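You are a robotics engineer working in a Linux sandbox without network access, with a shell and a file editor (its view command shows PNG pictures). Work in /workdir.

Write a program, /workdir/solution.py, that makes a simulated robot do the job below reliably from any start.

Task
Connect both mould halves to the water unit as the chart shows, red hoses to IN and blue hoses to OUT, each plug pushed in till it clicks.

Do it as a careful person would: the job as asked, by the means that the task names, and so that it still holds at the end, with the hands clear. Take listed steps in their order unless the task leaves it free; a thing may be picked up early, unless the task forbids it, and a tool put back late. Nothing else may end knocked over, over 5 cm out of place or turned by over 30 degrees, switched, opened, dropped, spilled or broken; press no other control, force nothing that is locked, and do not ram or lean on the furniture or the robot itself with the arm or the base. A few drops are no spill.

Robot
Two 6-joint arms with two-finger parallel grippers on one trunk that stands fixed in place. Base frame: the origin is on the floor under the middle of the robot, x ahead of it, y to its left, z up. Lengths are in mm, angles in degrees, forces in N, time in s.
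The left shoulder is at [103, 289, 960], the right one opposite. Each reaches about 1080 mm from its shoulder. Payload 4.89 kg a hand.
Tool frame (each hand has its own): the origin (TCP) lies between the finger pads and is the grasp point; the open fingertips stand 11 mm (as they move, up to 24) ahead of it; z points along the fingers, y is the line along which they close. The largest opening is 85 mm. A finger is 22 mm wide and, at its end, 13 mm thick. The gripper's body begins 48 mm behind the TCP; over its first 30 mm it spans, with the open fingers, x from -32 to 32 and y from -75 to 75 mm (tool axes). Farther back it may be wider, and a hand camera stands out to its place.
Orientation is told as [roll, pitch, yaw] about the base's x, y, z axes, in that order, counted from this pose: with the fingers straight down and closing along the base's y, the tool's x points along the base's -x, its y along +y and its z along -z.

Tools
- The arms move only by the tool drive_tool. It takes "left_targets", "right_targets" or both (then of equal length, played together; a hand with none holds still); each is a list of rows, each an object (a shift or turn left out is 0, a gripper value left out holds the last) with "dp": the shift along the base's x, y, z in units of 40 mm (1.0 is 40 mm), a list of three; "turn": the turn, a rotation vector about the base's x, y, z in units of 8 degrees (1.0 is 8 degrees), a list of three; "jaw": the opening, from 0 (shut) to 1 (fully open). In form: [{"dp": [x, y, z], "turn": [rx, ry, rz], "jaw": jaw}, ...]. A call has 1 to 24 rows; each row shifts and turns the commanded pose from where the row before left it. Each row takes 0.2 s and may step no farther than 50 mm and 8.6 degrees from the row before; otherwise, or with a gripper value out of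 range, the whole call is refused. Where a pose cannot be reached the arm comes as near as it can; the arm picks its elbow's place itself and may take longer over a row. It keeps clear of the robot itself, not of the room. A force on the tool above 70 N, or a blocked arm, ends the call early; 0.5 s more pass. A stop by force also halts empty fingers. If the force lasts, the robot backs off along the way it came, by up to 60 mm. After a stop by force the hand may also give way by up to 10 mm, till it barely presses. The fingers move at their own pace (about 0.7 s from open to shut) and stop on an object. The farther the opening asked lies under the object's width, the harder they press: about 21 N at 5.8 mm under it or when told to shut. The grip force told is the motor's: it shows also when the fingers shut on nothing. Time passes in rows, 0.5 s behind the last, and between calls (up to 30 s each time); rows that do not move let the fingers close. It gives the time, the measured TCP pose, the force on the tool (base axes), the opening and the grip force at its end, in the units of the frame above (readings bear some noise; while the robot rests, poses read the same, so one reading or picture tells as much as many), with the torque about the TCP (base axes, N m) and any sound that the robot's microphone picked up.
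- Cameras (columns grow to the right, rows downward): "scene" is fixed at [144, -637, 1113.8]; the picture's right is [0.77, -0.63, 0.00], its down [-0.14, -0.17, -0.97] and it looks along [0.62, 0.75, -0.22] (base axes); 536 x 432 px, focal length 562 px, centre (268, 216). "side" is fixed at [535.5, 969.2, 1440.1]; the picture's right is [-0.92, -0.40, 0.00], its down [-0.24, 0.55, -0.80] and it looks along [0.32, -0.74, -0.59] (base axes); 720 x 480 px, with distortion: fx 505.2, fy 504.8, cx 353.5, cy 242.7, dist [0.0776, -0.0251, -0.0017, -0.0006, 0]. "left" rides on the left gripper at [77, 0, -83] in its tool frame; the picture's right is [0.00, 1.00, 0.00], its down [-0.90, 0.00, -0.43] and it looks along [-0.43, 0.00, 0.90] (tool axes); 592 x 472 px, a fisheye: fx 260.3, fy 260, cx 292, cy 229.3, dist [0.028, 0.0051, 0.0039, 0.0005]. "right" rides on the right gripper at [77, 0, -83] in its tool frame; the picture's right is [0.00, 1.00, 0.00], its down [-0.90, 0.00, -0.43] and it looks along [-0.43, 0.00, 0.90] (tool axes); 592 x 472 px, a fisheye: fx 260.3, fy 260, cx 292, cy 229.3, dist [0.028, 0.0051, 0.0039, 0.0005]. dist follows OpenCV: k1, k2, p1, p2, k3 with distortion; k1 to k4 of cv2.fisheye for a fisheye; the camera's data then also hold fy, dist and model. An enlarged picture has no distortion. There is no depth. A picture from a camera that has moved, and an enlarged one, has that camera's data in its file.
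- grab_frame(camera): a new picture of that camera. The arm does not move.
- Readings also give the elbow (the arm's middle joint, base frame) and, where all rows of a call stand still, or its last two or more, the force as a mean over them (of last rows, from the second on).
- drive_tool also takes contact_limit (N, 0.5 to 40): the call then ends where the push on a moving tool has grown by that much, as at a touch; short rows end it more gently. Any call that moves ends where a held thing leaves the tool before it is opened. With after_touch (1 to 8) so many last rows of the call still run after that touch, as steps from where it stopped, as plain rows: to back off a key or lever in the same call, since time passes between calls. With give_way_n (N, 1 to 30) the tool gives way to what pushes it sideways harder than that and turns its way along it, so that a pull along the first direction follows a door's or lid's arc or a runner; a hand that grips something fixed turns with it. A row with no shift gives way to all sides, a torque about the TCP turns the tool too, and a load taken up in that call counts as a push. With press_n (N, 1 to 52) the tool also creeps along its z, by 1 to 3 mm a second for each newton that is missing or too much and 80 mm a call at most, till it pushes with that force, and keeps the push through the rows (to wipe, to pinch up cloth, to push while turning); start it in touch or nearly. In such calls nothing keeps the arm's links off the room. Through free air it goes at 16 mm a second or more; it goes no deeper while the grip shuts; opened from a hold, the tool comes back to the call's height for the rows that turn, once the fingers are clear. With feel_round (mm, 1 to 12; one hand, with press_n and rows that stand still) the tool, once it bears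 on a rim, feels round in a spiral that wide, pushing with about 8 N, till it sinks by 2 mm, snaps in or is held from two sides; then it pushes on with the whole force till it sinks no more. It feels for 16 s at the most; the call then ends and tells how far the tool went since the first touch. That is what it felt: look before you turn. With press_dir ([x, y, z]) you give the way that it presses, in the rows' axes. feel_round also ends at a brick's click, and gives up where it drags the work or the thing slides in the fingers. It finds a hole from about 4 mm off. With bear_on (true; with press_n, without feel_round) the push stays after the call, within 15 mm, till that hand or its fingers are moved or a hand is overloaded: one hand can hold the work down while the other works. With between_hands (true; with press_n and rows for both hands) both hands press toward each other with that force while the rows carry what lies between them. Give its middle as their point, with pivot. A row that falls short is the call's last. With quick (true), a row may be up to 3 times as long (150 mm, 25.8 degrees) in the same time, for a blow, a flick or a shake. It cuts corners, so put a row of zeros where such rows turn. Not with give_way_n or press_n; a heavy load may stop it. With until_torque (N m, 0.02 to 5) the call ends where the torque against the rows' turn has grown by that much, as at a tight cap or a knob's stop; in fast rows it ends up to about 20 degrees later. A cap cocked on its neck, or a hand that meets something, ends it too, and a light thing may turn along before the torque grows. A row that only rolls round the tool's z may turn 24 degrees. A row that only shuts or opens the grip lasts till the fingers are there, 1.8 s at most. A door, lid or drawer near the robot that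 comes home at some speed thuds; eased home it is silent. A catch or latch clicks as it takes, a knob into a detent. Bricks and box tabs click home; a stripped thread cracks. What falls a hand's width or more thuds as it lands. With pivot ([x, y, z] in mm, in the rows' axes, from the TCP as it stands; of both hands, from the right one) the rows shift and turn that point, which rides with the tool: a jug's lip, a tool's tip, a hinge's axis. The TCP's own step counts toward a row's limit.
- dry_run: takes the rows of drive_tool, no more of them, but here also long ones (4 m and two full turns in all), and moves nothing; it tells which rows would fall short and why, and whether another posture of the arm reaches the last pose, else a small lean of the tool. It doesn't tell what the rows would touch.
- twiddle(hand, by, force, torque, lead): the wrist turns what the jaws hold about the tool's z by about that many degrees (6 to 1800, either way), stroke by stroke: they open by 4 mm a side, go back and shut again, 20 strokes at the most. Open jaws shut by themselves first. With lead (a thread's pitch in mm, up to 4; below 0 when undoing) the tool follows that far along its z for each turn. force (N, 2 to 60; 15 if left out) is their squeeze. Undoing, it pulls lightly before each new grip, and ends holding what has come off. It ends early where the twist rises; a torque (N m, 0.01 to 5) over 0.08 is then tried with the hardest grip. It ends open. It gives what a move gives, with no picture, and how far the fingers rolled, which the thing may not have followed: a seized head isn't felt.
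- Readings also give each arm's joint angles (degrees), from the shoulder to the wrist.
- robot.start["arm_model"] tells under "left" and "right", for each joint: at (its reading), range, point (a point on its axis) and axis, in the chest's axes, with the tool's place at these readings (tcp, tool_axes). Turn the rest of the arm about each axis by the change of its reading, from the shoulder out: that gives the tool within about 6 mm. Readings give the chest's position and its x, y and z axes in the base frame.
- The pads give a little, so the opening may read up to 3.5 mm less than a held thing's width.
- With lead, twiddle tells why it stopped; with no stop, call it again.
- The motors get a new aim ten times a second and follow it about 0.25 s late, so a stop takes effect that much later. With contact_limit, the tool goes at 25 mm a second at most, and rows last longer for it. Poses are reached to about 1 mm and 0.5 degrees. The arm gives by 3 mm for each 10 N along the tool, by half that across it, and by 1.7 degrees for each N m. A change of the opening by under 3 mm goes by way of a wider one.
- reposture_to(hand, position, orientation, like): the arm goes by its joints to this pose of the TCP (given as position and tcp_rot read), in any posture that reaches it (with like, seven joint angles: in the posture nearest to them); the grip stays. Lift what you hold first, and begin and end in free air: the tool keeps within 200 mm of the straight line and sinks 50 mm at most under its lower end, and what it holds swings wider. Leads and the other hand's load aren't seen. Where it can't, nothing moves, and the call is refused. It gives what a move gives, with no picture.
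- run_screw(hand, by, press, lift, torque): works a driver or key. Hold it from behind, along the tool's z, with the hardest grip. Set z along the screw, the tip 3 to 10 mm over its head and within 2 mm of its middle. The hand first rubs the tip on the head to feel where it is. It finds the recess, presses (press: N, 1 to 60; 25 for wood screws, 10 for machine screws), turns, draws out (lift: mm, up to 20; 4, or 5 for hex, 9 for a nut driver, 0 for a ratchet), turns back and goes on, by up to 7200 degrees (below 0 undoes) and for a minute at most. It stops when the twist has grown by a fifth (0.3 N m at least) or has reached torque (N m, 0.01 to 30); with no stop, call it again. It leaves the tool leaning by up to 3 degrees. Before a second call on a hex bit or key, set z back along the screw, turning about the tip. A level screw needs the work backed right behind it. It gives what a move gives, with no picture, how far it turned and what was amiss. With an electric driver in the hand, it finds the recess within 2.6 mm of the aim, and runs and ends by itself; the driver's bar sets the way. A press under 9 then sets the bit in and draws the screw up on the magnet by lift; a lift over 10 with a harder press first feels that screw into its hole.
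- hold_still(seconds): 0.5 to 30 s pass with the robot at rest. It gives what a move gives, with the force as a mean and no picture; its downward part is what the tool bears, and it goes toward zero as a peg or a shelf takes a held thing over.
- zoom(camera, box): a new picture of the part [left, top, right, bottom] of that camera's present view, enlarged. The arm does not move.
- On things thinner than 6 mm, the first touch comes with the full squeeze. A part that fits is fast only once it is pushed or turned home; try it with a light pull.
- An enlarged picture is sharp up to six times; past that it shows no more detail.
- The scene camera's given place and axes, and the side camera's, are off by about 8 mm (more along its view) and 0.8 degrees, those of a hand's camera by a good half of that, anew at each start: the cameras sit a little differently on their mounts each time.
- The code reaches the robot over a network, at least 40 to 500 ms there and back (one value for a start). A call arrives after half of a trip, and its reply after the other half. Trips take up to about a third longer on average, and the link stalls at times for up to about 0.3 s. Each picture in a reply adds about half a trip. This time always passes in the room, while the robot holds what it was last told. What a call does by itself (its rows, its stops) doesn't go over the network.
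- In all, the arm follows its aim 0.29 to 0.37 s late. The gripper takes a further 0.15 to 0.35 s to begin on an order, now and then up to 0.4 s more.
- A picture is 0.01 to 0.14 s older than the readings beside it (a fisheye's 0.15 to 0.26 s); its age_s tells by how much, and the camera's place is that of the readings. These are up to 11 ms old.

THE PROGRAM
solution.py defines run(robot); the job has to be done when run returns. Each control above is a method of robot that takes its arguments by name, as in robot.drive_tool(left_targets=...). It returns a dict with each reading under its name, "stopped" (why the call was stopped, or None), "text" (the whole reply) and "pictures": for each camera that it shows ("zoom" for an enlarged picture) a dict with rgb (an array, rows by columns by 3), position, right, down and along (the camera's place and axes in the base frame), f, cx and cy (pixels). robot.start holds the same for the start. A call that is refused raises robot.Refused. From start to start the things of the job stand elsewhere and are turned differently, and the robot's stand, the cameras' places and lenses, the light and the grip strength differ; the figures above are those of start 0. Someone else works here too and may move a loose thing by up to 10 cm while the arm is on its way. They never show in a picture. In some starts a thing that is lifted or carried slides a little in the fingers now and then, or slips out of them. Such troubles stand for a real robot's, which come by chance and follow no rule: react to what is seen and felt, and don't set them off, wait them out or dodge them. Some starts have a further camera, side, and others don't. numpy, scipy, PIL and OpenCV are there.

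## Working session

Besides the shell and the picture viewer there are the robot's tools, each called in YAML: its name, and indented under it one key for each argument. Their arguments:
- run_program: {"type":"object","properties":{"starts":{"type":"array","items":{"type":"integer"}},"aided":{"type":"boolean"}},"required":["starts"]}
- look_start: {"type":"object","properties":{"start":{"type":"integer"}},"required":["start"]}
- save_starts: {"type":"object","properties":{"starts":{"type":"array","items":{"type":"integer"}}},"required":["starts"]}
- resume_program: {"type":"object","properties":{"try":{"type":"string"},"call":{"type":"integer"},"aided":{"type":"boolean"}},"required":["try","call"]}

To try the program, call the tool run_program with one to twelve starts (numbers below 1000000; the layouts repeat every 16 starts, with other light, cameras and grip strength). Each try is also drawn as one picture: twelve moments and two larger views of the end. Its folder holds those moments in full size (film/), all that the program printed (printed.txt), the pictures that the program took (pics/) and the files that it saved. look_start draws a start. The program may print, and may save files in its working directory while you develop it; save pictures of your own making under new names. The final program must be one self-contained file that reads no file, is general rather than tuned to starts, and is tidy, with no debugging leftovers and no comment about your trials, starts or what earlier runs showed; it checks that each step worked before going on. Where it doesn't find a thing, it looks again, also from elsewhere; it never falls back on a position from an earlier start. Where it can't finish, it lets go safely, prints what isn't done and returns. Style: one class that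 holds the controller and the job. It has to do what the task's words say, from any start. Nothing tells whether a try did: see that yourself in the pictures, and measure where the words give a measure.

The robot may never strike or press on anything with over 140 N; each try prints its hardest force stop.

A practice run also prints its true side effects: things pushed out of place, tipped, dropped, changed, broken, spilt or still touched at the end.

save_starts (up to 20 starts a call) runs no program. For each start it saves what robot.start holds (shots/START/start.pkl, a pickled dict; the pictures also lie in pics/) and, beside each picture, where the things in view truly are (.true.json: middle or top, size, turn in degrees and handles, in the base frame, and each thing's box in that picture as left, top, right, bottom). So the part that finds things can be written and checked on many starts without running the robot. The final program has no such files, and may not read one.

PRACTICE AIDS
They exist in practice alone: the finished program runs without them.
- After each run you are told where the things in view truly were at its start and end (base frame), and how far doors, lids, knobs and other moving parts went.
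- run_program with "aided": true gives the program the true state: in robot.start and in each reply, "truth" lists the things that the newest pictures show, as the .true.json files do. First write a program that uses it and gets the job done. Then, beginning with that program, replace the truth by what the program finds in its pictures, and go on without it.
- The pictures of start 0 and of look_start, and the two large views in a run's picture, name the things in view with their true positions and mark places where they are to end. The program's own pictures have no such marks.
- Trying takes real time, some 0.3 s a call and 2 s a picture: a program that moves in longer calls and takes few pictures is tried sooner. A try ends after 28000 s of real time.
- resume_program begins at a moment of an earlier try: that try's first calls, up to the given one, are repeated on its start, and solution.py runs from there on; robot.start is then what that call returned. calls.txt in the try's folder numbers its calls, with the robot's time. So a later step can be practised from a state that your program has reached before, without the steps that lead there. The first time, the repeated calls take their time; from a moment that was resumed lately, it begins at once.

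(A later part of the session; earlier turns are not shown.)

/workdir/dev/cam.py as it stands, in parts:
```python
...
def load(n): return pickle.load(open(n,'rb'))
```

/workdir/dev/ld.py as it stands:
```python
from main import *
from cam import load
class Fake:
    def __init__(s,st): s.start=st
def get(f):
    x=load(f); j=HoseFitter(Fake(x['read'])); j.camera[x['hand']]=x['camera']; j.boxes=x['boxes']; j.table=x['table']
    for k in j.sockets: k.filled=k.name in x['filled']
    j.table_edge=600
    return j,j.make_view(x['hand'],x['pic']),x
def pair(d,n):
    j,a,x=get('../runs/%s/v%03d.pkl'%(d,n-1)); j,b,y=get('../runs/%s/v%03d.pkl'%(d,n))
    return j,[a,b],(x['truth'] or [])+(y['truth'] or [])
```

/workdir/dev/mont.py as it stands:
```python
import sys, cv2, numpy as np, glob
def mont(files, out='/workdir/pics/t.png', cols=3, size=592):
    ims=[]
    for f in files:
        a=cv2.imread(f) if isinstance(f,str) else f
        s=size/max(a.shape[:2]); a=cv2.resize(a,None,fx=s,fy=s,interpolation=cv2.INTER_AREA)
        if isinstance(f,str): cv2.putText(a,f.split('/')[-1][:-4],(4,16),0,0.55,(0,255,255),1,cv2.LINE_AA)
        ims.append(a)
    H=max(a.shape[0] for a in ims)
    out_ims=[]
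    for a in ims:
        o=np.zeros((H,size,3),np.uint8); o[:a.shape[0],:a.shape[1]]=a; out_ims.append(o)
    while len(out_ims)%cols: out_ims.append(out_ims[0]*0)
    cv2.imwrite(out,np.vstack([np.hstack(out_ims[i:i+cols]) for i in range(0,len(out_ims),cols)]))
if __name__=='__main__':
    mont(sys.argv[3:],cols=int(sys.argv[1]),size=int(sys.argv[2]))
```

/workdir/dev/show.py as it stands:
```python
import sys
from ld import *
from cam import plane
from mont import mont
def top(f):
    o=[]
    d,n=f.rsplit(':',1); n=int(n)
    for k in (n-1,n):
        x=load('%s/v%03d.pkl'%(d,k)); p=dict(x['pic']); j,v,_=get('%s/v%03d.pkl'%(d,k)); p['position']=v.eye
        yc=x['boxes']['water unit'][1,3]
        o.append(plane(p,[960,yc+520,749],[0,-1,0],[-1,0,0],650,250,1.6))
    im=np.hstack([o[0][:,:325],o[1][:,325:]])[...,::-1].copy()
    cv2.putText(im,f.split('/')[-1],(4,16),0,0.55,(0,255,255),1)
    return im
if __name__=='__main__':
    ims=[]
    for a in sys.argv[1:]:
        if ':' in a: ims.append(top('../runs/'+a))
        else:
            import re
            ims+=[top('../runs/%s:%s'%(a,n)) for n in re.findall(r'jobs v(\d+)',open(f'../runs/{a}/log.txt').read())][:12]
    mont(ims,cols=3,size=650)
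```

```bash
cd /workdir; awk '$1>=225 && $1<=278' runs/016_start1/log.txt | cut -c1-260; cat runs/016_start1/printed.txt | head -20; cd dev; python3 show.py 016_start1:28 016_start1:34
```

```text
 225.7 jobs v028 SUPPLY A [[682, 107, -48, 97], [674, 505, 52, 100]] | SUPPLY B [[741, 56, 60, 81], [803, -342, -44, 98]]
 225.7 CHOSE left red way C at [738.4, 50.3] yaw 87 lean [-25.0, 0.0] open 36 room 48.7 merit 22.4 True
 236.7    drv l 4 15 [740.1, 39.3, 809.2] [-0.1, -25.1, 87.3] F [0.0, -0.2, -0.7] w 35.9 0.0 
 236.7  hover v029 q 0.88 d [-5.1, -4.3, -0.2, 1.3, 0.5] at [742.6, 49.0, 749.1, 61.3, 0.5] err [-1.5, 0.8, 0.1, 0.3, 0.5] tilt 90
 236.7  regrasp v029 way C at [739.7, 43.8] yaw 61 lean [-25.0, 0.0] open 28 room 69.4 merit 25.8 True
 238.8    drv l 2  [740.1, 39.3, 809.1] [-0.2, -25.0, 87.4] F [-0.4, 0.1, 0.0] w 28.0 0.0 
 241.7    drv l 6 8 [734.9, 37.7, 776.3] [0.1, -24.8, 61.0] F [-0.7, 0.4, 0.7] w 28.0 0.2 
 244.1    drv l 8 4 [734.6, 39.2, 767.3] [0.1, -24.8, 61.0] F [0.0, 0.0, -0.5] w 28.0 0.1 
 245.8    drv l 2  [733.2, 39.5, 766.9] [0.2, -24.9, 60.9] F [-3.5, -0.1, 0.4] w 18.1 26.1 
 245.8  connect SUPPLY B
 254.3    drv l 12 15 [798.7, 112.5, 789.3] [-0.3, -25.0, -0.6] F [-5.0, 0.3, 4.5] w 6.4 25.7 
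 254.3  held v030 q 0.08 d [2.1, 0.1, 2.8, 0.0, 0.2] at [815.4, 113.6, 774.8, -0.6, 0.0] err [84.8, -51.3, 25.8, -66.6, 0.0] tilt 90
 254.3  SETBACK Setback('the plug does not sit well in the fingers')
 257.8    drv l 2 15 [759.0, 111.7, 786.7] [-0.2, -25.2, -0.2] F [5.0, -4.3, -0.1] w 6.4 25.9 
 262.0    drv l 17 4 [757.2, 114.6, 766.7] [-0.2, -25.2, -0.2] F [2.9, -4.1, 2.2] w 6.4 26.0 
 264.0    drv l 2  [757.0, 114.3, 767.2] [-0.2, -25.3, -0.3] F [0.3, -1.2, 0.5] w 16.4 0.3 
 266.0    drv l 1 25 [739.9, 112.2, 788.2] [0.0, -25.0, -0.1] F [12.0, -8.9, -2.9] w 17.7 4.0 
 268.6    drv l 6  [736.0, 113.1, 926.3] [-0.1, -24.9, -0.5] F [-0.2, 0.1, -0.1] w 16.5 0.0 
 277.1 jobs v034 SUPPLY A [[680, 118, -54, 98], [675, 508, 54, 99]] | SUPPLY B [[731, 68, 70, 54], [804, -344, -44, 99]] | RETURN A [[853, 228, -8, 69]] | RETURN B [[839, 89, -4, 69]]
 277.1 CHOSE left blue way C at [832.9, 89.1] yaw -4 lean [-25.0, 0.0] open 28 room 17.2 merit 26.0 True
Trying again, as the plug does not sit well in the fingers
Trying again, as the hose is no longer where it was seen
shift; Trying again, as the hose is no longer where it was seen
Trying again, as the hose is no longer where it was seen
shift; Trying again, as the hose is no longer where it was seen
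Trying again, as the hose is no longer where it was seen
shift; Trying again, as there is no room for the fingers
shift; Trying again, as there is no room for the fingers
shift; Trying again, as the hand met something or lost the plug
shift; Trying again, as the hose is no longer where it was seen
shift; Trying again, as the hose is no longer where it was seen
shift; Trying again, as the socket is not where it was seen
Trying again, as the sockets were not found
Trying again, as the socket is not where it was seen
Trying again, as the sockets were not found
shift; shift; Trying again, as there is no room for the fingers
Trying again, as the socket is not where it was seen
Trying again, as the sockets were not found
Trying again, as the socket is not where it was seen
Trying again, as the sockets were not found
```

View /workdir/pics/t.png

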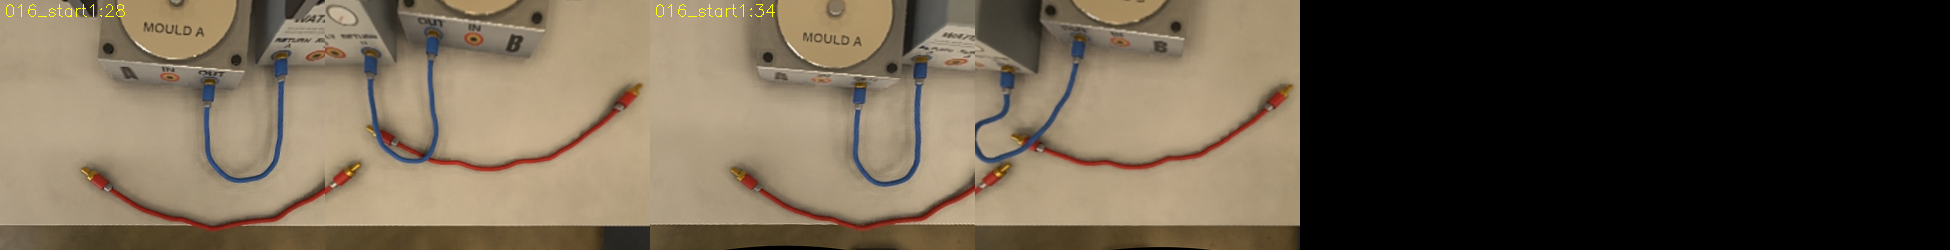

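```bash
cd /workdir/dev; cat > /tmp/a.py <<'E'
import sys; sys.path.insert(0,'/workdir/dev')
from cam import load
for n in range(27,36):
    x=load('../runs/016_start1/v%03d.pkl'%n)
    print(n, x['read']['t'], [(t['name'],t.get('centre',t.get('top')),t['yaw']) for t in x['truth'] if 'plug' not in t['name'] and 'hose' not in t['name']])
print(x['truth'][0])
E
python3 /tmp/a.py; python3 - <<'E'
import sys; sys.path.insert(0,'/workdir/dev')
from cam import load
from mont import mont
import cv2
mont([load('/workdir/runs/016_start1/v%03d.pkl'%n)['pic']['rgb'][...,::-1].copy() for n in (27,28,29,30,31,32)],cols=3,size=560)
E
```

```text
27 225.7 [('mould half', [913.0, 375.0, 780.0], -95.0), ('mould half', [969.0, -99.0, 780.0], -97.0), ('water unit', [948.0, 140.0, 805.0], -90.0)]
28 225.7 [('mould half', [913.0, 375.0, 780.0], -95.0), ('mould half', [969.0, -99.0, 780.0], -97.0), ('water unit', [948.0, 140.0, 805.0], -90.0)]
29 236.7 [('water unit', [948.0, 140.0, 805.0], -90.0), ('mould half', [969.0, -99.0, 780.0], -97.0), ('mould half', [913.0, 375.0, 780.0], -95.0)]
30 254.3 [('water unit', [948.0, 140.0, 805.0], -90.0), ('mould half', [969.0, -99.0, 780.0], -97.0), ('mould half', [913.0, 375.0, 780.0], -95.0)]
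31 272.0 [('mould half', [913.0, 375.0, 780.0], -95.0), ('mould half', [969.0, -99.0, 780.0], -97.0), ('water unit', [939.0, 147.0, 805.0], -96.0)]
32 272.0 [('mould half', [913.0, 375.0, 780.0], -95.0), ('mould half', [969.0, -99.0, 780.0], -97.0), ('water unit', [939.0, 147.0, 805.0], -96.0)]
33 277.1 [('mould half', [913.0, 375.0, 780.0], -95.0), ('mould half', [969.0, -99.0, 780.0], -97.0), ('water unit', [939.0, 147.0, 805.0], -96.0)]
34 277.1 [('mould half', [913.0, 375.0, 780.0], -95.0), ('mould half', [969.0, -99.0, 780.0], -97.0), ('water unit', [939.0, 147.0, 805.0], -96.0)]
35 289.9 [('water unit', [939.0, 147.0, 805.0], -96.0), ('mould half', [969.0, -99.0, 780.0], -97.0), ('mould half', [913.0, 375.0, 780.0], -95.0)]
{'name': 'red hose', 'centre': [622.0, 305.0, 745.0], 'corners': [[665.0, 129.0, 749.0], [665.0, 129.0, 749.0], [659.0, 482.0, 749.0], [659.0, 482.0, 749.0]], 'top_z': 749.0}
```

View /workdir/pics/t.png

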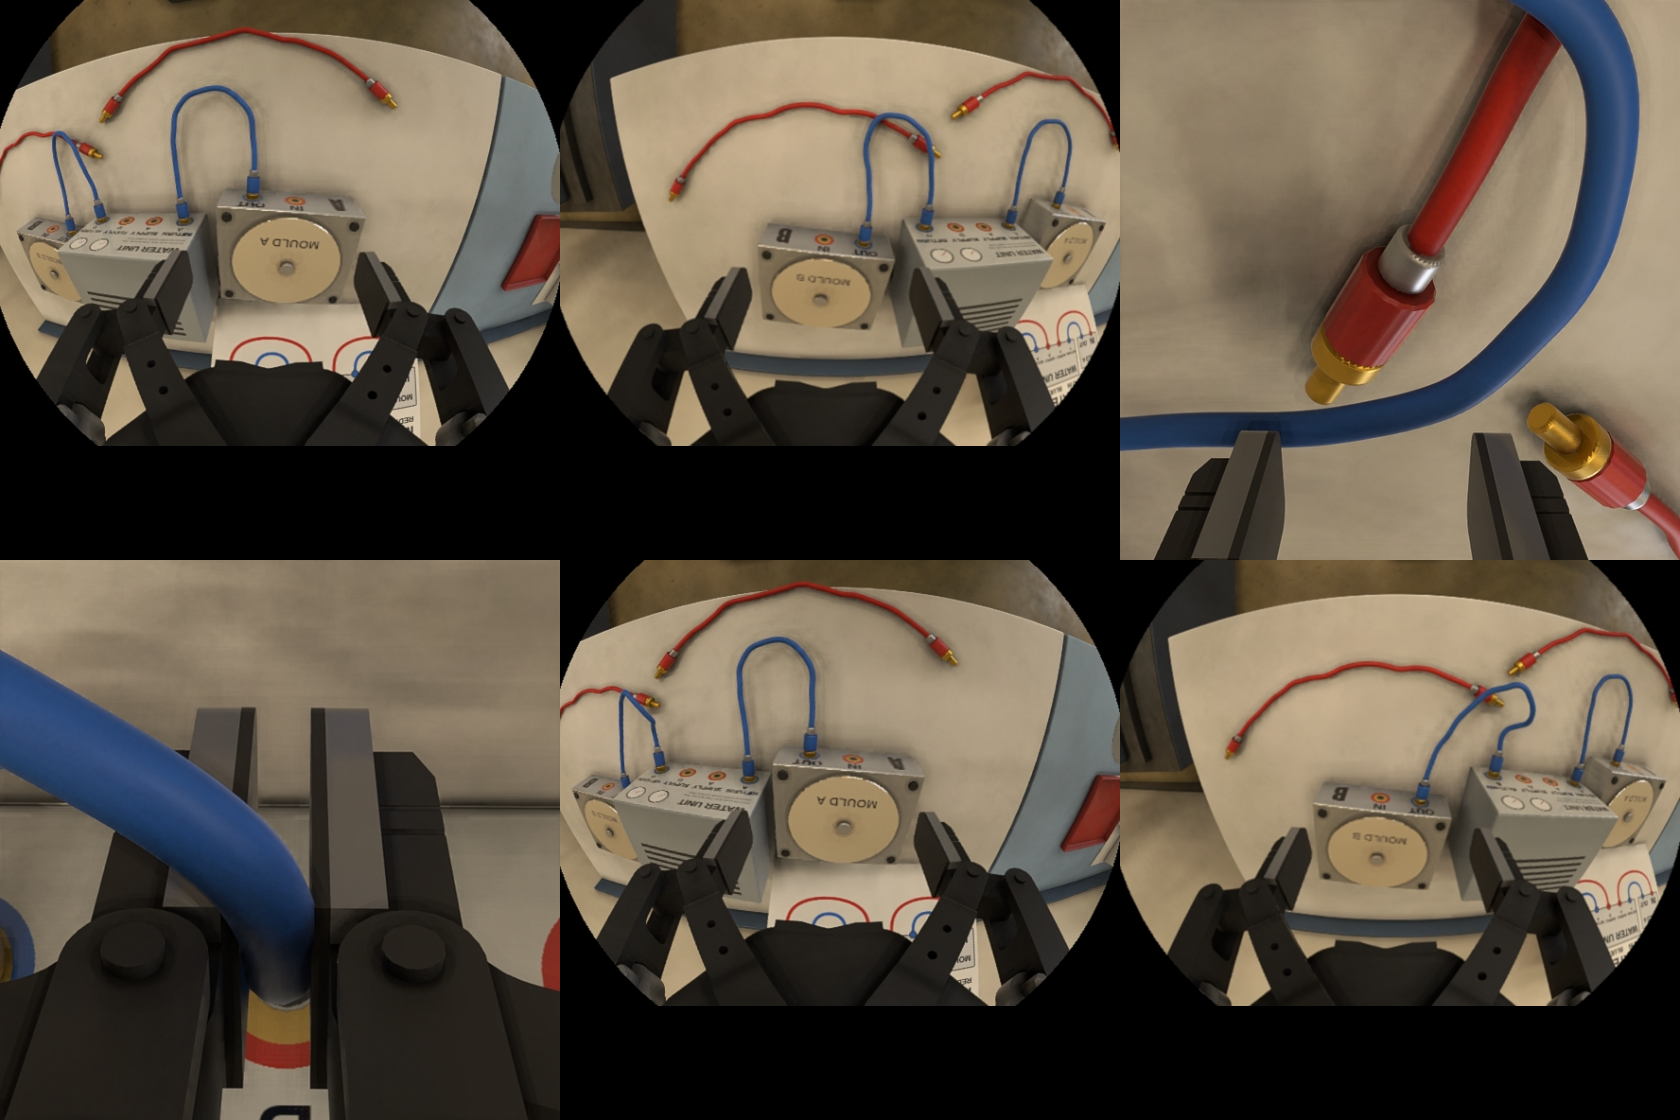

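```bash
cd /workdir/dev; cat > /tmp/a.py <<'E'
import sys,glob; sys.path.insert(0,'/workdir/dev')
from cam import load
import numpy as np
for d in sorted(glob.glob('../runs/01[0-9]_*')):
    fs=sorted(glob.glob(d+'/v*.pkl'))
    if len(fs)<10: continue
    def B(f):
        x=load(f)
        return [np.array([*t['centre'][:2],t['yaw']]) for t in x.get('truth') or [] if t['name'] in('mould half','water unit')]
    a=B(fs[5])+B(fs[4]); b=B(fs[-1])+B(fs[-2])
    if not a or not b: continue
    m=[min((np.abs(p-q) for q in a),key=lambda v:v.sum()) for p in b]
    print(d[8:],len(fs),np.max(m,0),end=' | ')
E
python3 /tmp/a.py; echo; grep -v '   drv' ../runs/016_start13/log.txt | grep -E 'jobs|SHIFT|CHOSE|SETB' | cut -c1-230 | head -60; python3 show.py 016_start13
```

```text
010_start0 94 [0. 0. 0.] | 010_start2 63 [0. 0. 0.] | 013_start0 48 [0. 0. 0.] | 013_start1 64 [0. 0. 0.] | 013_start10 44 [0. 0. 0.] | 013_start13 89 [0. 0. 0.] | 013_start14 52 [0. 0. 0.] | 013_start15 50 [0. 0. 0.] | 013_start3 72 [0. 0. 0.] | 013_start4 32 [0. 0. 0.] | 013_start5 69 [0. 0. 0.] | 013_start6 50 [0. 0. 0.] | 013_start7 45 [0. 0. 0.] | 013_start8 55 [0. 0. 0.] | 016_start1 257 [9. 7. 6.] | 016_start11 49 [0. 0. 0.] | 016_start12 50 [0. 0. 0.] | 016_start13 65 [0. 0. 0.] | 016_start15 57 [0. 0. 0.] | 016_start3 55 [0. 0. 0.] | 016_start4 48 [0. 0. 0.] | 016_start5 57 [0. 0. 0.] | 016_start6 47 [0. 0. 0.] | 016_start7 50 [0. 0. 0.] | 016_start8 94 [0. 0. 0.] | 016_start9 45 [0. 0. 0.] | 
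   7.5 jobs v006 SUPPLY A [[643, 135, -62, 100], [697, 527, 46, 100]] | SUPPLY B [[837, -5, 68, 99], [951, -382, -38, 93]] | RETURN A [[798, 215, -58, 97], [818, 556, 48, 91]] | RETURN B [[714, 114, 66, 99], [813, -213, -34, 100]]
   7.5 CHOSE right red way C at [835.1, -10.8] yaw 68 lean [-25.0, 0.0] open 28 room 13.5 merit 26.0 True
  60.1 jobs v010 SUPPLY A [[643, 135, -58, 100], [696, 527, 42, 100]] | IN B [[819, -190, -38, 100]] | RETURN A [[797, 215, -56, 98], [816, 556, 46, 93]] | RETURN B [[715, 114, 68, 99], [814, -213, -36, 100]]
  60.1  SHIFT [-66.5, 26.7, 0.0] -35.0
  60.1 CHOSE right red way H at [726.6, -53.7] yaw 83 lean [0.0, 0.0] open 17 room 104.6 merit 25.3 True
 100.4 jobs v013 SUPPLY A [[643, 135, -60, 100], [697, 528, 42, 100]] | IN B [[711, -174, -52, 100]] | RETURN A [[798, 216, -56, 99], [818, 557, 50, 95]] | RETURN B [[718, 113, 62, 99], [738, -238, -50, 100]]
 100.4  SHIFT [60.0, 60.0, 0.0] 0.0
 100.4 CHOSE right blue way P at [734.5, -233.6] yaw -50 lean [-25.0, -0.0] open 28 room 109.5 merit 26.0 True
 140.9 jobs v016 SUPPLY A [[644, 135, -58, 100], [698, 526, 46, 100]] | IN B [[760, -141, -32, 100]] | RETURN A [[799, 215, -56, 100], [818, 555, 48, 92]] | RETURN B [[703, 134, 58, 95], [799, -176, -30, 100]]
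 140.9  SHIFT [-20.0, -40.0, 0.0] 20.0
 140.9 CHOSE right blue way P at [793.7, -173.5] yaw -30 lean [-25.0, 0.0] open 28 room 83.6 merit 26.0 True
 182.8 jobs v019 SUPPLY A [[643, 135, -60, 100], [695, 527, 46, 100]] | IN B [[745, -180, -48, 100]] | RETURN A [[797, 215, -56, 99], [815, 555, 48, 89]] | RETURN B [[697, 102, 66, 97], [778, -219, -32, 99]]
 182.8  SHIFT [-40.0, -40.0, 0.0] 0.0
 182.8 CHOSE right blue way P at [772.5, -215.9] yaw -41 lean [-25.0, -0.0] open 31 room 84.9 merit 25.3 True
 224.0 jobs v022 SUPPLY A [[643, 134, -58, 100], [696, 527, 46, 100]] | IN B [[750, -175, -48, 100]] | RETURN A [[798, 215, -58, 99], [816, 555, 48, 93]] | RETURN B [[698, 86, 62, 99], [737, -262, -48, 100]]
 224.0 CHOSE right red way C at [746.4, -170.7] yaw -48 lean [-25.0, -0.0] open 28 room 109.1 merit 26.0 True
 277.3 jobs v027 SUPPLY A [[643, 135, -62, 100], [696, 528, 44, 100]] | RETURN A [[797, 215, -58, 98], [817, 556, 48, 90]] | RETURN B [[698, 82, 64, 99], [738, -264, -46, 100]]
 277.3 CHOSE left blue way C at [794.3, 220.3] yaw -49 lean [-25.0, -0.0] open 31 room 15.8 merit 25.3 True
 338.1 jobs v034 SUPPLY A [[644, 135, -60, 100], [697, 528, 44, 100]] | OUT A [[755, 489, 54, 99]] | RETURN B [[698, 83, 62, 99], [737, -265, -50, 100]]
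 338.1 CHOSE left blue way C at [751.0, 484.0] yaw 54 lean [-25.0, 0.0] open 28 room 30.7 merit 26.0 True
 390.0 jobs v038 SUPPLY A [[644, 135, -62, 100], [698, 527, 44, 100]] | RETURN B [[698, 85, 62, 98], [737, -264, -48, 100]]
 390.0  SHIFT [60.0, -20.0, 0.0] -20.0
 390.0 CHOSE right blue way H at [657.1, -42.8] yaw 82 lean [0.0, 0.0] open 20 room 156.2 merit 24.9 True
 429.0 jobs v041 SUPPLY A [[643, 133, -58, 100], [696, 526, 42, 100]] | RETURN B [[734, 71, 88, 100], [605, -275, -132, 85]]
 429.0  SHIFT [-40.0, -40.0, 0.0] 20.0
 429.0 CHOSE right blue way H at [674.8, -187.0] yaw 56 lean [0.0, 0.0] open 17 room 152.1 merit 26.0 True
 474.4 jobs v048 SUPPLY A [[644, 134, -58, 100], [698, 528, 44, 100]]
 474.4 CHOSE left red way C at [640.5, 139.4] yaw -58 lean [-25.0, 0.0] open 28 room 179.1 merit 26.0 True
 534.9 jobs v057 IN A [[677, 487, 76, 100]]
 534.9 CHOSE left red way C at [675.4, 480.7] yaw 76 lean [-25.0, -0.0] open 28 room 86.4 merit 26.0 True
 589.1 jobs v065 
```

View /workdir/pics/t.png

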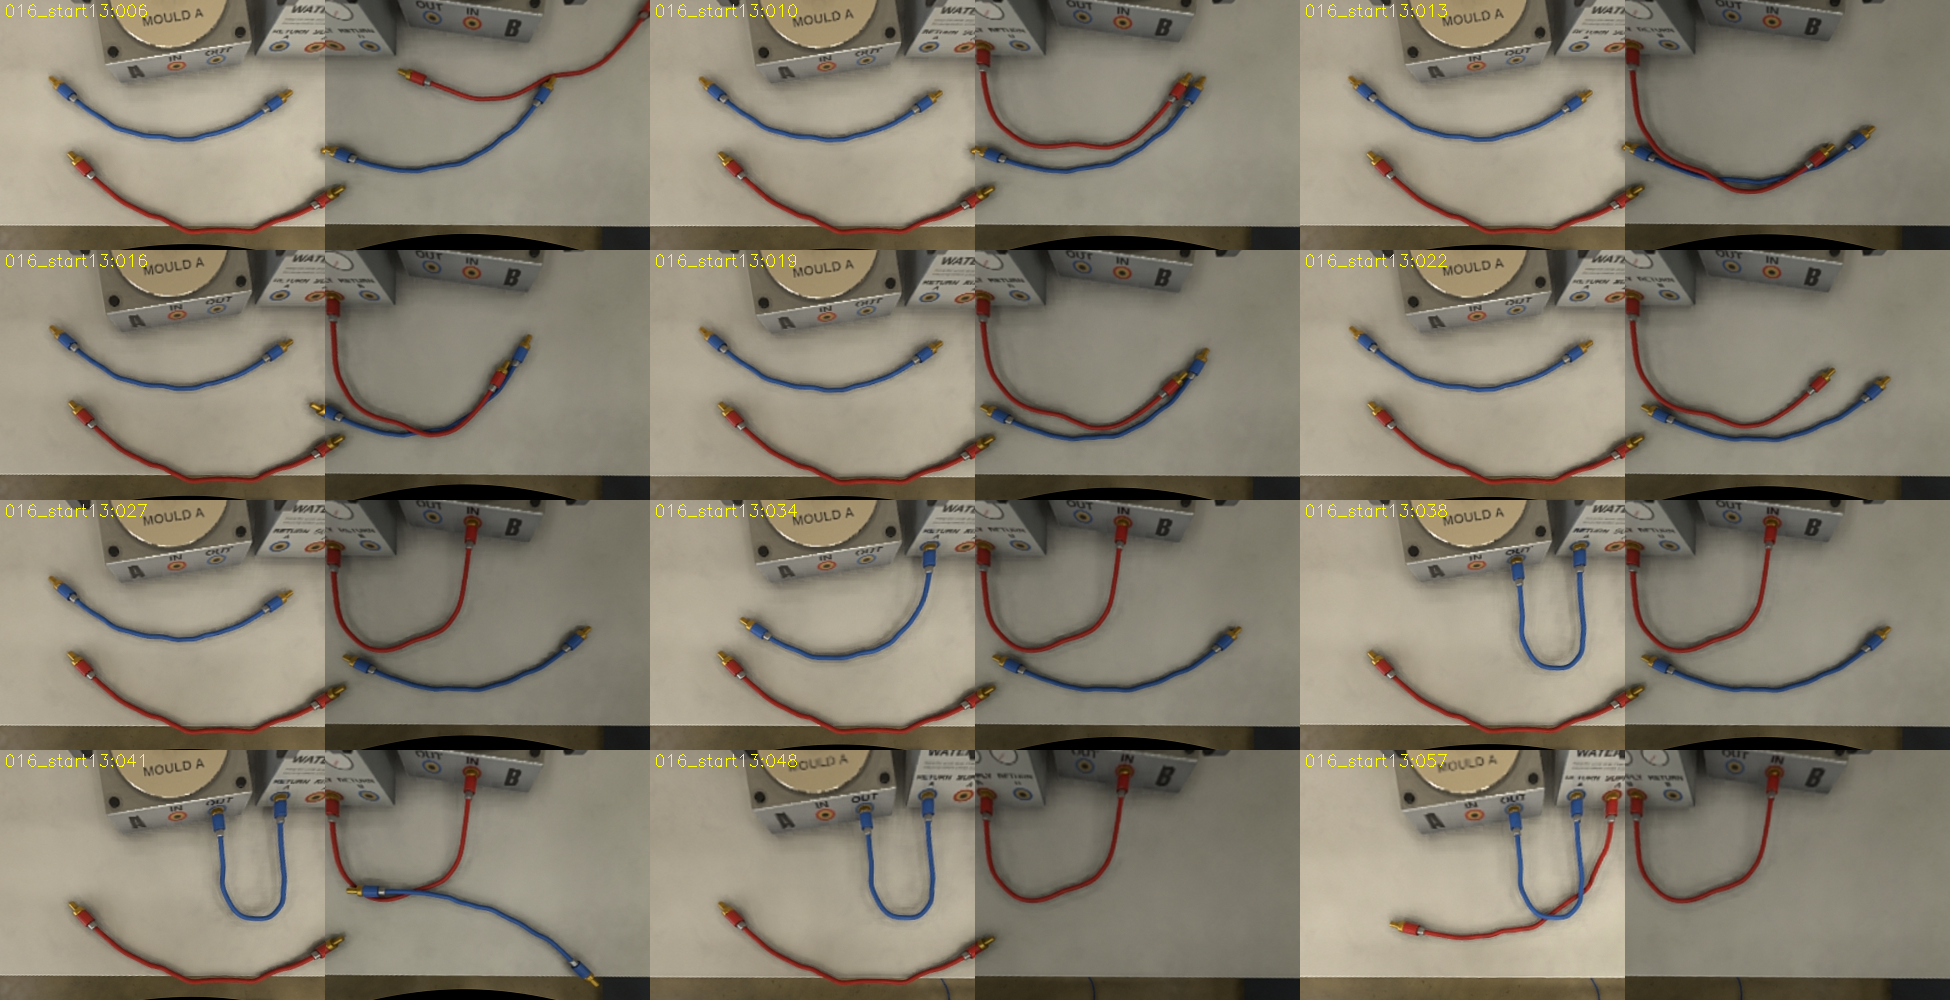

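```bash
cd /workdir/dev; for d in ../runs/016_start{3,4,5,6,7,8,9,11,12,15}; do echo "== $d"; grep -E 'jobs|SHIFT|SETB|CHOSE' $d/log.txt | awk '/jobs/{j=$3} /SHIFT/{s=$0; getline; print j, s, $3,$4,$5,$6,$8,$9,$10,$11} /SETBACK/{print j, $0}' | cut -c1-200; done; cat t7.py
```

```text
== ../runs/016_start3
v025  231.3  SETBACK Setback('there is no room for the fingers')
v028  239.6  SHIFT [0.0, -60.0, 0.0] 0.0 left red way P [743.0, 204.5] yaw -67
v028  252.4  SETBACK Setback('there is no room for the fingers')
v031  272.2  SETBACK Setback('there is no room for the fingers')
v034  280.2  SHIFT [-40.0, 0.0, 0.0] -20.0 left red way H [684.7, 317.2] yaw -61
== ../runs/016_start4
v006    7.1  SHIFT [-40.0, -20.0, 0.0] 0.0 left blue way P [823.0, 215.1] yaw -40
== ../runs/016_start5
v006    6.7  SHIFT [-100.0, 0.0, 0.0] 0.0 left blue way P [814.5, 22.2] yaw 17
v021  192.4  SHIFT [-38.8, 21.9, 0.0] -25.0 right red way H [709.7, -87.1] yaw 78
v024  227.5  SHIFT [-80.0, -60.0, 0.0] -20.0 right blue way P [755.4, -251.3] yaw -28
v043  412.5  SHIFT [40.0, -40.0, 0.0] 0.0 right blue way H [626.4, -102.7] yaw 79
== ../runs/016_start6
v024  213.2  SHIFT [40.0, 60.0, 0.0] 20.0 left red way H [736.3, 90.8] yaw 55
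v024  233.2  SETBACK Setback('a finger came down on something')
v027  240.6  SHIFT [60.0, 40.0, 0.0] 20.0 left red way H [703.3, 14.9] yaw 62
== ../runs/016_start7
v019  157.7  SHIFT [-40.0, 0.0, 0.0] -20.0 right red way P [706.1, -198.1] yaw -50
v035  355.4  SHIFT [-60.0, -100.0, 0.0] 20.0 left red way H [746.2, 128.1] yaw 41
v035  367.5  SETBACK Setback('the hose is no longer where it was seen')
v038  375.4  SHIFT [-80.0, -100.0, 0.0] 20.0 left red way H [728.1, 112.0] yaw 56
== ../runs/016_start8
v032  224.7  SETBACK Setback('there is no room for the fingers')
v039  239.5  SHIFT [0.0, -40.0, 0.0] -20.0 left red way P [781.9, 179.8] yaw -56
v039  251.2  SETBACK Setback('there is no room for the fingers')
v046  275.6  SETBACK Setback('there is no room for the fingers')
v053  300.1  SETBACK Setback('there is no room for the fingers')
v060  314.6  SHIFT [20.0, -20.0, 0.0] -20.0 left red way H [721.8, 272.8] yaw -57
v060  326.6  SETBACK Setback('there is no room for the fingers')
v063  344.7  SETBACK Setback('there is no room for the fingers')
v070  359.7  SHIFT [20.0, -80.0, 0.0] 0.0 left red way H [662.7, 174.7] yaw 60
v082  490.9  SHIFT [-60.0, -20.0, 0.0] -20.0 left red way H [709.2, 320.4] yaw -77
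== ../runs/016_start9
v034  337.4  SHIFT [-20.0, 0.0, 0.0] -20.0 left red way H [659.4, 307.0] yaw -79
== ../runs/016_start11
v027  231.1  SHIFT [-20.0, 0.0, 0.0] -20.0 left red way H [663.6, 310.6] yaw -78
== ../runs/016_start12
v019  167.6  SETBACK Setback('the hand met something or lost the plug')
v036  350.6  SETBACK Setback('there is no room for the hand at the socket')
== ../runs/016_start15
v006   34.3  SETBACK Setback('the hand met something or lost the plug')
v043  372.3  SHIFT [-40.0, 100.0, 0.0] -20.0 left red way H [704.5, 36.4] yaw -52
import re,sys,time,glob,os
from ld import *
from cam import plane
from mont import mont
def draw(j,views,d,n,hoses,plan):
    yc=j.boxes['water unit'][1,3]; o=[]
    for k,v in zip((n-1,n),views):
        p=dict(load('../runs/%s/v%03d.pkl'%(d,k))['pic']); p['position']=v.eye
        o.append(plane(p,[960,yc+520,747],[0,-1,0],[-1,0,0],650,250,1.6))
    im=np.hstack([o[0][:,:325],o[1][:,325:]])[...,::-1].copy()
    px=lambda P:np.round(np.stack([(yc+520-P[...,1])/1.6,(960-P[...,0])/1.6],-1)).astype(np.int32)
    cv2.putText(im,'%s:%d %s'%(d[4:],n,hoses[0].socket.name),(4,16),0,0.55,(0,255,255),1)
    cv2.circle(im,tuple(px(hoses[0].plugs[0].pose[:3,3]).tolist()),20,(0,255,255),1)
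    if plan:
        hand,g,m=plan
        for T,c in ((g.tool,(0,255,0)),(m@g.tool,(255,0,255))):
            for sgn in (1,-1):
                cv2.polylines(im,[px(place(T,[(x,sgn*(g.opening/2+y),20) for x,y in((-11,0),(11,0),(11,13),(-11,13))]))],True,c,1)
        h=min(hoses,key=lambda h:np.linalg.norm(h.line-g.spot[:3,3],axis=1).min()+100*(h.colour!=g.colour))
        i=np.linalg.norm(h.line-g.spot[:3,3],axis=1).argmin()
        mv=place(m,g.spot[:3,3])-g.spot[:3,3]; mv[2]=yaw_of(m)
        cv2.polylines(im,[px(j.dragged(h.line,i,mv[None])[0])],False,(255,0,255),1)
    return im
if __name__=='__main__':
  ims=[]
  for d in sys.argv[1:]:
    d,_,sel=d.partition(':')
    ns=[int(n) for n in sel.split(',')] if sel else [int(n) for n in re.findall(r'jobs v(\d+)',open('../runs/%s/log.txt'%d).read())][:11]
    out=[]
    for n in ns:
        j,views,truth=pair(d,n); e=j.find_table_edge(views); j.table_edge=e
        import pickle; cf='/tmp/h_%s_%d.pkl'%(d,n)
        if os.path.exists(cf):
            hoses=pickle.load(open(cf,'rb'))
        else:
            hoses=j.find_hoses(views); pickle.dump(hoses,open(cf,'wb'))
        seen=sum(p.score>0 for h in hoses for p in h.plugs); free=sum(not s.filled for s in j.sockets)
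        if not hoses: out.append('%d:none'%n); continue
        hoses.sort(key=lambda hose: (hose.loose, -hose.line[:, 0].mean()))
        p=hoses[0].plugs[0]; g=j.plan_grasp(p.pose,hoses[0].colour,TO_CONNECT,p.view,1)
        tag='%d:e%d %d/%d %s'%(n,e,seen,free,hoses[0].socket.name)
        if sel or not(g.usable and p.score):
            t=time.time(); plan=j.plan_shift(hoses); tag+=' SHIFT%s %.1fs'%('' if plan else ' none',time.time()-t)
            ims.append(draw(j,views,d,n,hoses,plan))
        out.append(tag)
    print(d,' | '.join(out),flush=True)
  import pickle; pickle.dump(ims,open('/tmp/ims.pkl','wb'))
  mont(ims[:18],cols=3,size=650)
```

```bash
cd /workdir/dev; nxt(){ grep -o 'jobs v[0-9]*' ../runs/$1/log.txt | sed 's/jobs v0*//' | awk -v n=$2 '$1>n{print $1; exit}'; }; A=""; for p in 3:25 3:34 4:6 5:6 5:21 5:24 5:43 6:24 6:27 7:19 7:38 8:70 8:82 9:34 11:27 15:43; do s=${p%:*}; n=${p#*:}; A="$A 016_start$s:$n 016_start$s:$(nxt 016_start$s $n)"; done; python3 - $A <<'E'
import sys
from show import *
ims=[top('../runs/'+a) for a in sys.argv[1:]]
ims=[cv2.resize(i[:, 40:610],None,fx=.86,fy=.86,interpolation=cv2.INTER_AREA) if 0 else i for i in ims]
mont(ims,cols=4,size=490)
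E
```

```text
(no output)
```

View /workdir/pics/t.png

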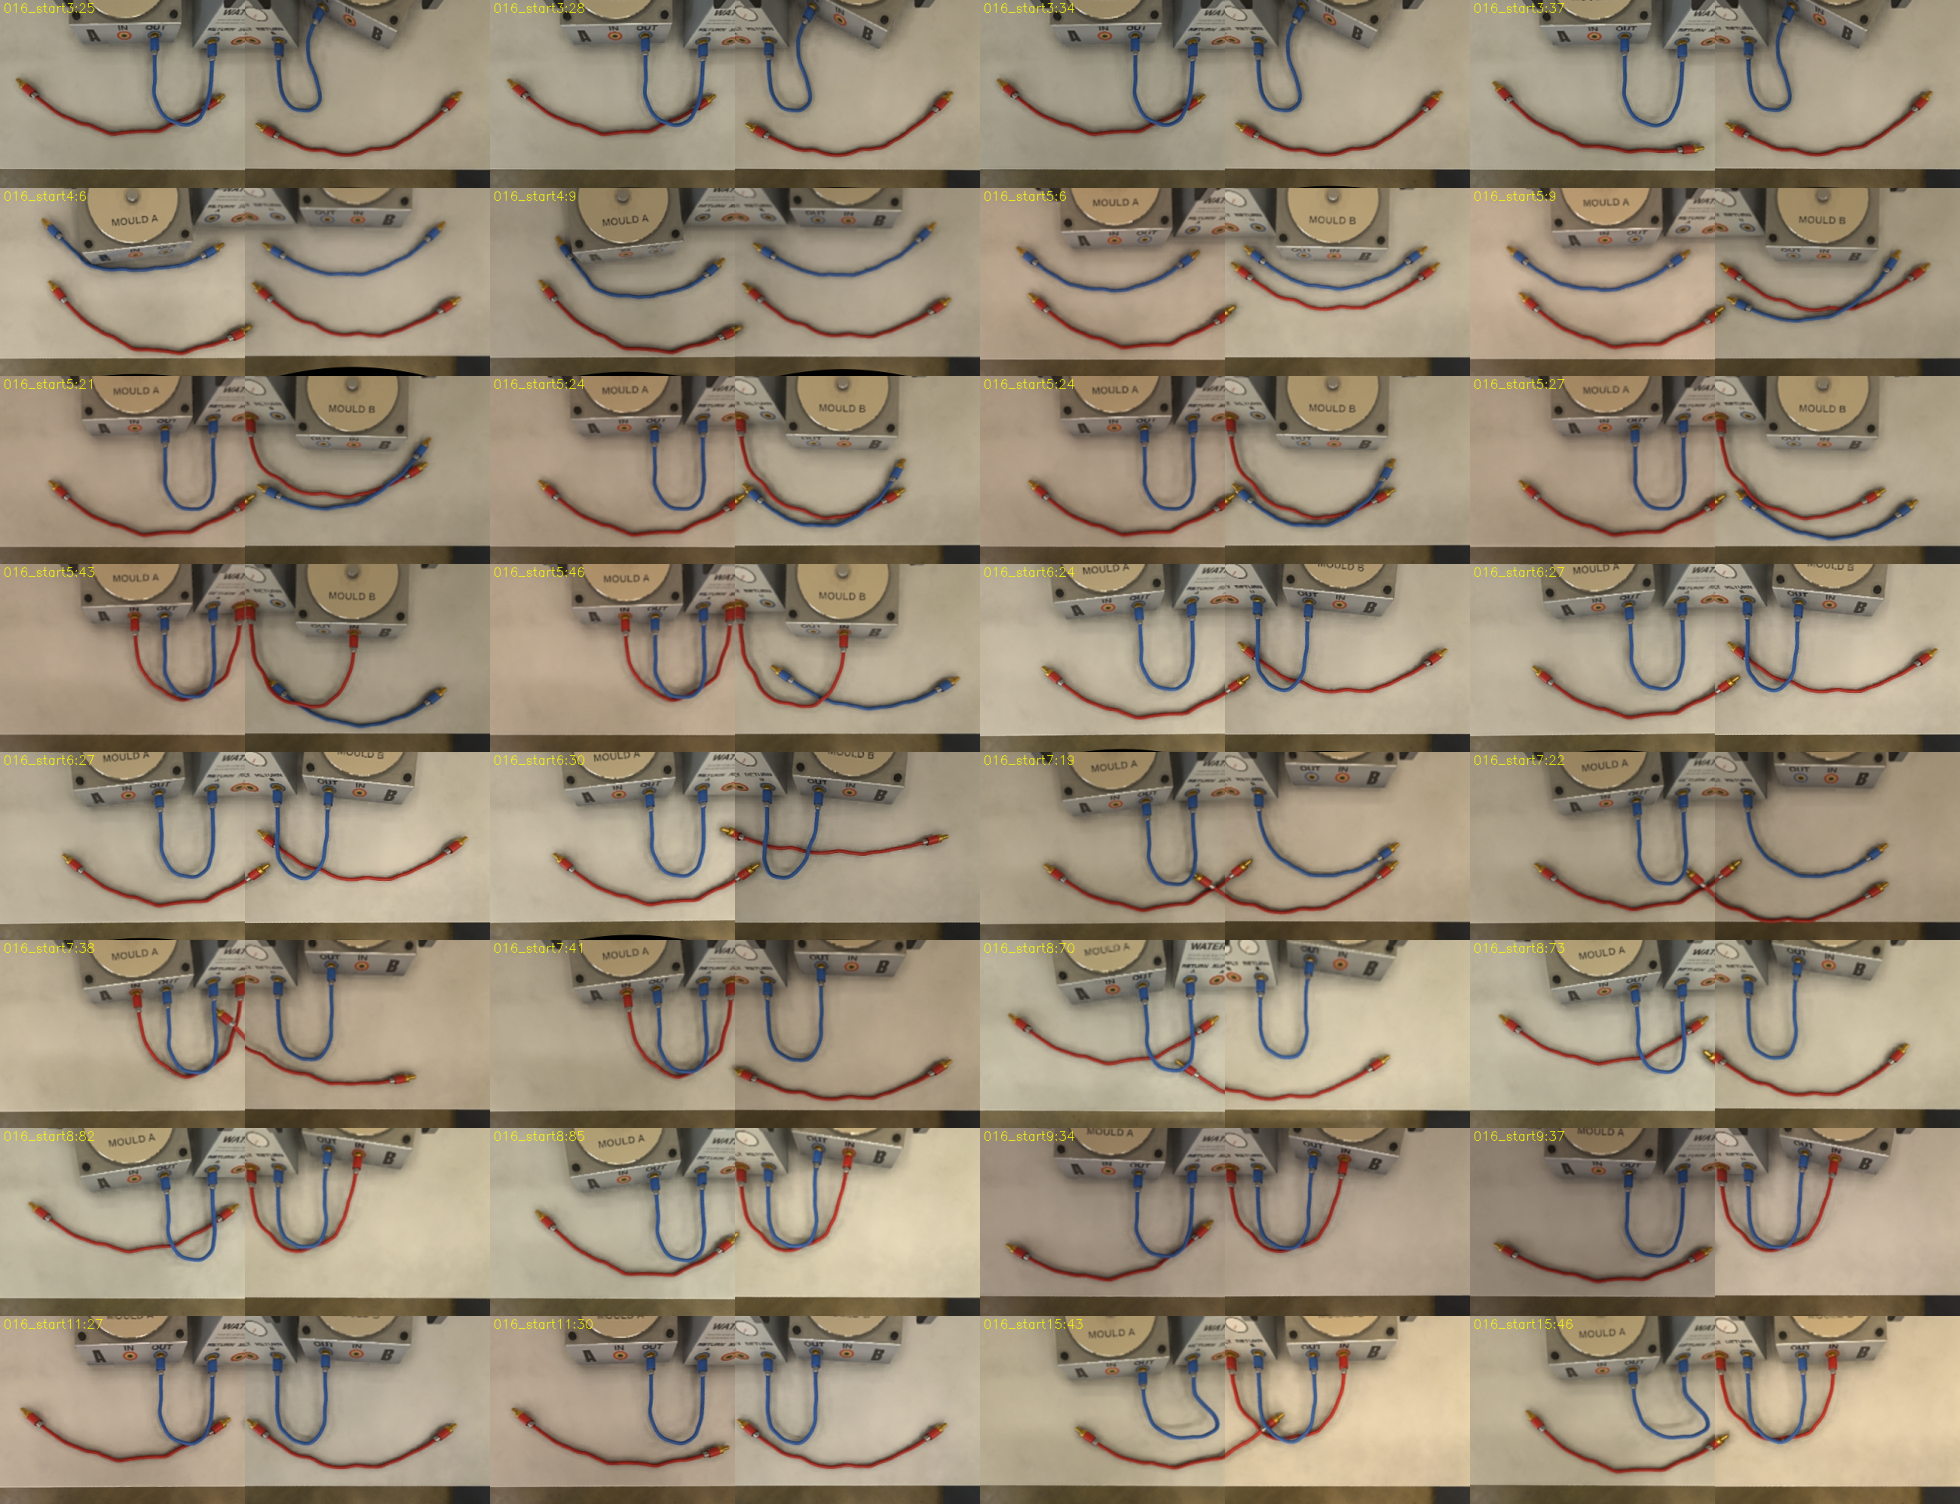

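```bash
cd /workdir/dev; cp main.py main_016.py; cat ../runs/016_start{3,4,5,6,7,8,9,11,12,13,15}/log.txt | grep -E 'drv . 1 25 ' | python3 -c "
import sys,re,numpy as np
F=[];S=0
for l in sys.stdin:
    f=eval(re.search(r'F (\[.*?\])',l).group(1)); F.append(np.linalg.norm(f))
    if F[-1]>4 or len(l)>135: print(l[:170].rstrip())
print(len(F),np.percentile(F,[50,90,99,100]))"; grep -h -B8 -A8 SETBACK ../runs/016_start12/log.txt | cut -c1-230;  grep -h -B5 -A7 SETBACK ../runs/016_start15/log.txt | cut -c1-230
```

```text
 275.3    drv l 1 25 [764.2, 47.0, 796.0] [0.4, 0.0, 83.8] F [-4.2, 0.2, 0.2] w 18.6 0.0
120 [0.8215782  1.33454065 1.87727993 4.20951304]
 158.3    drv l 4 15 [735.7, 422.5, 811.5] [0.0, -25.1, 56.0] F [-0.2, -0.6, 0.2] w 28.4 0.0 
 158.3  hover v020 q 1.00 d [1.6, 1.1, 1.1, 2.3, 0.8] at [743.7, 436.5, 749.8, 58.3, 0.8] err [-1.4, -0.5, 0.8, 0.3, 0.8] tilt 90
 158.3  regrasp v020 way C at [740.5, 431.4] yaw 58 lean [-25.0, 0.0] open 28 room 59.6 merit 26.0 True
 161.1    drv l 3 8 [736.6, 425.2, 773.6] [0.2, -25.1, 58.5] F [-0.7, -0.7, 0.1] w 28.4 0.1 
 163.3    drv l 8 4 [737.2, 425.2, 765.7] [0.2, -25.1, 58.5] F [0.4, 0.1, -0.4] w 28.4 0.1 stopped in row 8 (left hand): the force on the tool changed by as much as was asked; the c
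 164.8    drv l 2  [735.3, 425.6, 767.4] [0.2, -25.1, 58.5] F [-0.1, -0.6, 1.9] w 17.7 43.2 
 164.8  connect OUT A
 167.6    drv l 11 15 [735.7, 425.4, 811.0] [0.1, -25.1, 58.5] F [-0.5, 0.2, -0.2] w 0.0 34.5 stopped in row 3 (left hand): the held thing left the tool; the commanded pose is now the 
 167.6  SETBACK Setback('the hand met something or lost the plug')
 169.2    drv l 2  [735.7, 425.2, 810.9] [0.1, -25.2, 58.5] F [0.4, 0.6, 0.6] w 10.0 0.0 
 171.2    drv l 1 25 [726.1, 407.5, 834.9] [0.1, -25.2, 58.5] F [0.5, -0.1, 1.3] w 10.0 0.0 
 172.7    drv l 4  [726.0, 408.4, 925.5] [0.1, -25.2, 58.5] F [0.0, -0.4, 0.5] w 10.0 0.1 
 176.0 jobs v022 SUPPLY A [[685, 87, -50, 100], [682, 481, 54, 99]] | SUPPLY B [[797, 67, 38, 100], [696, -315, -70, 99]] | OUT A [[717, 438, 68, 99]]
 176.0 CHOSE left blue way C at [714.6, 432.1] yaw 68 lean [-25.0, 0.0] open 28 room 77.0 merit 26.0 True
 187.6    drv l 4 15 [711.8, 426.8, 810.3] [-0.2, -25.1, 68.2] F [-0.7, -0.1, 0.4] w 28.1 0.1 
 187.6  hover v023 q 0.98 d [2.8, 1.8, 1.6, 2.8, 0.5] at [716.2, 441.0, 750.3, 70.8, 0.5] err [0.0, -0.2, 1.3, -0.2, 0.5] tilt 90
 187.6  regrasp v023 way C at [714.2, 435.3] yaw 71 lean [-25.0, 0.0] open 28 room 74.9 merit 26.0 True
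--
 344.6    drv l 11 15 [805.0, 115.4, 788.5] [0.0, -25.0, -1.8] F [-0.2, -0.5, -0.4] w 17.9 42.4 
 344.6  held v038 q 0.86 d [-0.2, -0.2, 0.1, -0.4, 0.6] at [819.6, 114.1, 772.4, -2.2, 0.7] err [0.7, -0.9, 0.4, -0.2, 0.7] tilt 90
 344.6  ring q 0.95 d [2.8, 2.1, 0.4] at [871.8, 114.9, 772.3, -1.7] tip [-24.1, -2.6, -0.2]
 348.8    drv l 16 7 [833.2, 117.3, 789.5] [0.1, -25.5, -1.2] F [-0.7, 0.3, 0.2] w 17.2 42.7 stopped in row 14 (left hand): the force on the tool changed by as much as was asked; the 
 348.8  enter depth 3.3
 350.6    drv l 5  [807.1, 117.4, 788.1] [0.1, -25.6, -1.2] F [-0.2, 0.0, 0.1] w 17.2 42.7 
 350.6  held v039 q 0.86 d [-0.9, -0.4, -4.7, -0.3, -12.3] at [820.7, 118.0, 766.2, -2.0, -12.2] err [-0.3, 1.0, 0.2, -2.0, -12.2] tilt 103
 350.6  ring q 0.92 d [1.5, 3.1, 0.3] at [870.5, 116.0, 772.2, -1.7] tip [-22.5, 0.4, -0.1]
 350.6  SETBACK Setback('there is no room for the hand at the socket')
 354.0    drv l 2 15 [761.6, 118.5, 787.4] [0.1, -25.6, -1.2] F [-0.7, 0.4, -0.5] w 17.2 42.7 
 357.8    drv l 16 4 [762.5, 118.2, 776.2] [0.1, -25.4, -1.1] F [0.8, -0.4, 1.9] w 17.2 42.8 
 359.3    drv l 2  [762.4, 118.2, 776.2] [0.2, -25.9, -1.2] F [-0.5, -0.5, 0.2] w 27.7 0.0 
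 361.3    drv l 1 25 [742.2, 117.6, 799.3] [0.2, -25.9, -1.2] F [0.5, -0.4, -0.2] w 27.7 0.0 
 363.2    drv l 6  [739.8, 118.6, 925.5] [0.2, -25.9, -1.2] F [-1.5, 0.1, -0.7] w 27.7 0.0 
 366.4 jobs v041 SUPPLY A [[779, 106, -16, 99], [663, 434, 58, 100]]
 366.4 CHOSE left red way C at [773.0, 108.1] yaw -16 lean [-25.0, 0.0] open 28 room 79.3 merit 26.0 True
 376.4    drv l 4 15 [766.1, 111.4, 810.4] [-0.1, -25.0, -16.0] F [0.2, -0.4, -0.7] w 28.4 0.0 
  28.1    drv l 8 4 [794.1, 162.3, 765.2] [0.0, -25.1, -27.2] F [0.2, -0.4, 0.3] w 36.5 0.1 stopped in row 8 (left hand): the force on the tool changed by as much as was asked; the c
  29.9    drv l 2  [793.7, 162.0, 766.9] [-0.1, -25.3, -27.3] F [0.2, 0.0, 4.8] w 18.1 40.0 
  29.9  connect RETURN A
  29.9  roll 5
  34.3    drv l 8 15 [796.0, 172.9, 812.3] [5.4, -25.1, -0.3] F [0.4, -0.9, -0.1] w 0.0 32.2 stopped in row 7 (left hand): the held thing left the tool; the commanded pose is now the 
  34.3  SETBACK Setback('the hand met something or lost the plug')
  35.8    drv l 2  [796.1, 173.1, 812.2] [5.4, -25.1, -0.3] F [-0.1, -0.5, 1.0] w 10.1 0.0 
  37.9    drv l 1 25 [776.2, 169.4, 834.9] [5.4, -25.1, -0.3] F [-0.4, -0.2, 0.0] w 10.1 0.0 
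  39.6    drv l 4  [776.3, 170.6, 924.5] [5.4, -25.1, -0.3] F [1.0, -0.1, 0.8] w 10.1 0.1 
  42.9 jobs v009 SUPPLY A [[641, -2, -60, 100], [706, 388, 42, 100]] | SUPPLY B [[710, 152, 48, 98], [669, -241, -58, 99]] | RETURN A [[783, 122, -54, 89], [803, 457, 46, 92]] | RETURN B [[815, 76, 52, 88], [811, -266, -50, 91]]
  42.9 CHOSE left blue way C at [811.7, 71.1] yaw 43 lean [-25.0, 0.0] open 31 room 12.1 merit 25.0 True
  56.6    drv l 4 15 [809.2, 67.1, 811.2] [0.3, -24.9, 43.1] F [-0.1, 0.7, 0.5] w 30.7 0.1 
  56.6  hover v010 q 0.99 d [-2.3, -1.6, 0.0, -0.7, 0.9] at [815.3, 73.1, 749.3, 51.3, 0.9] err [-2.6, 0.2, 0.3, -0.7, 0.9] tilt 90
```

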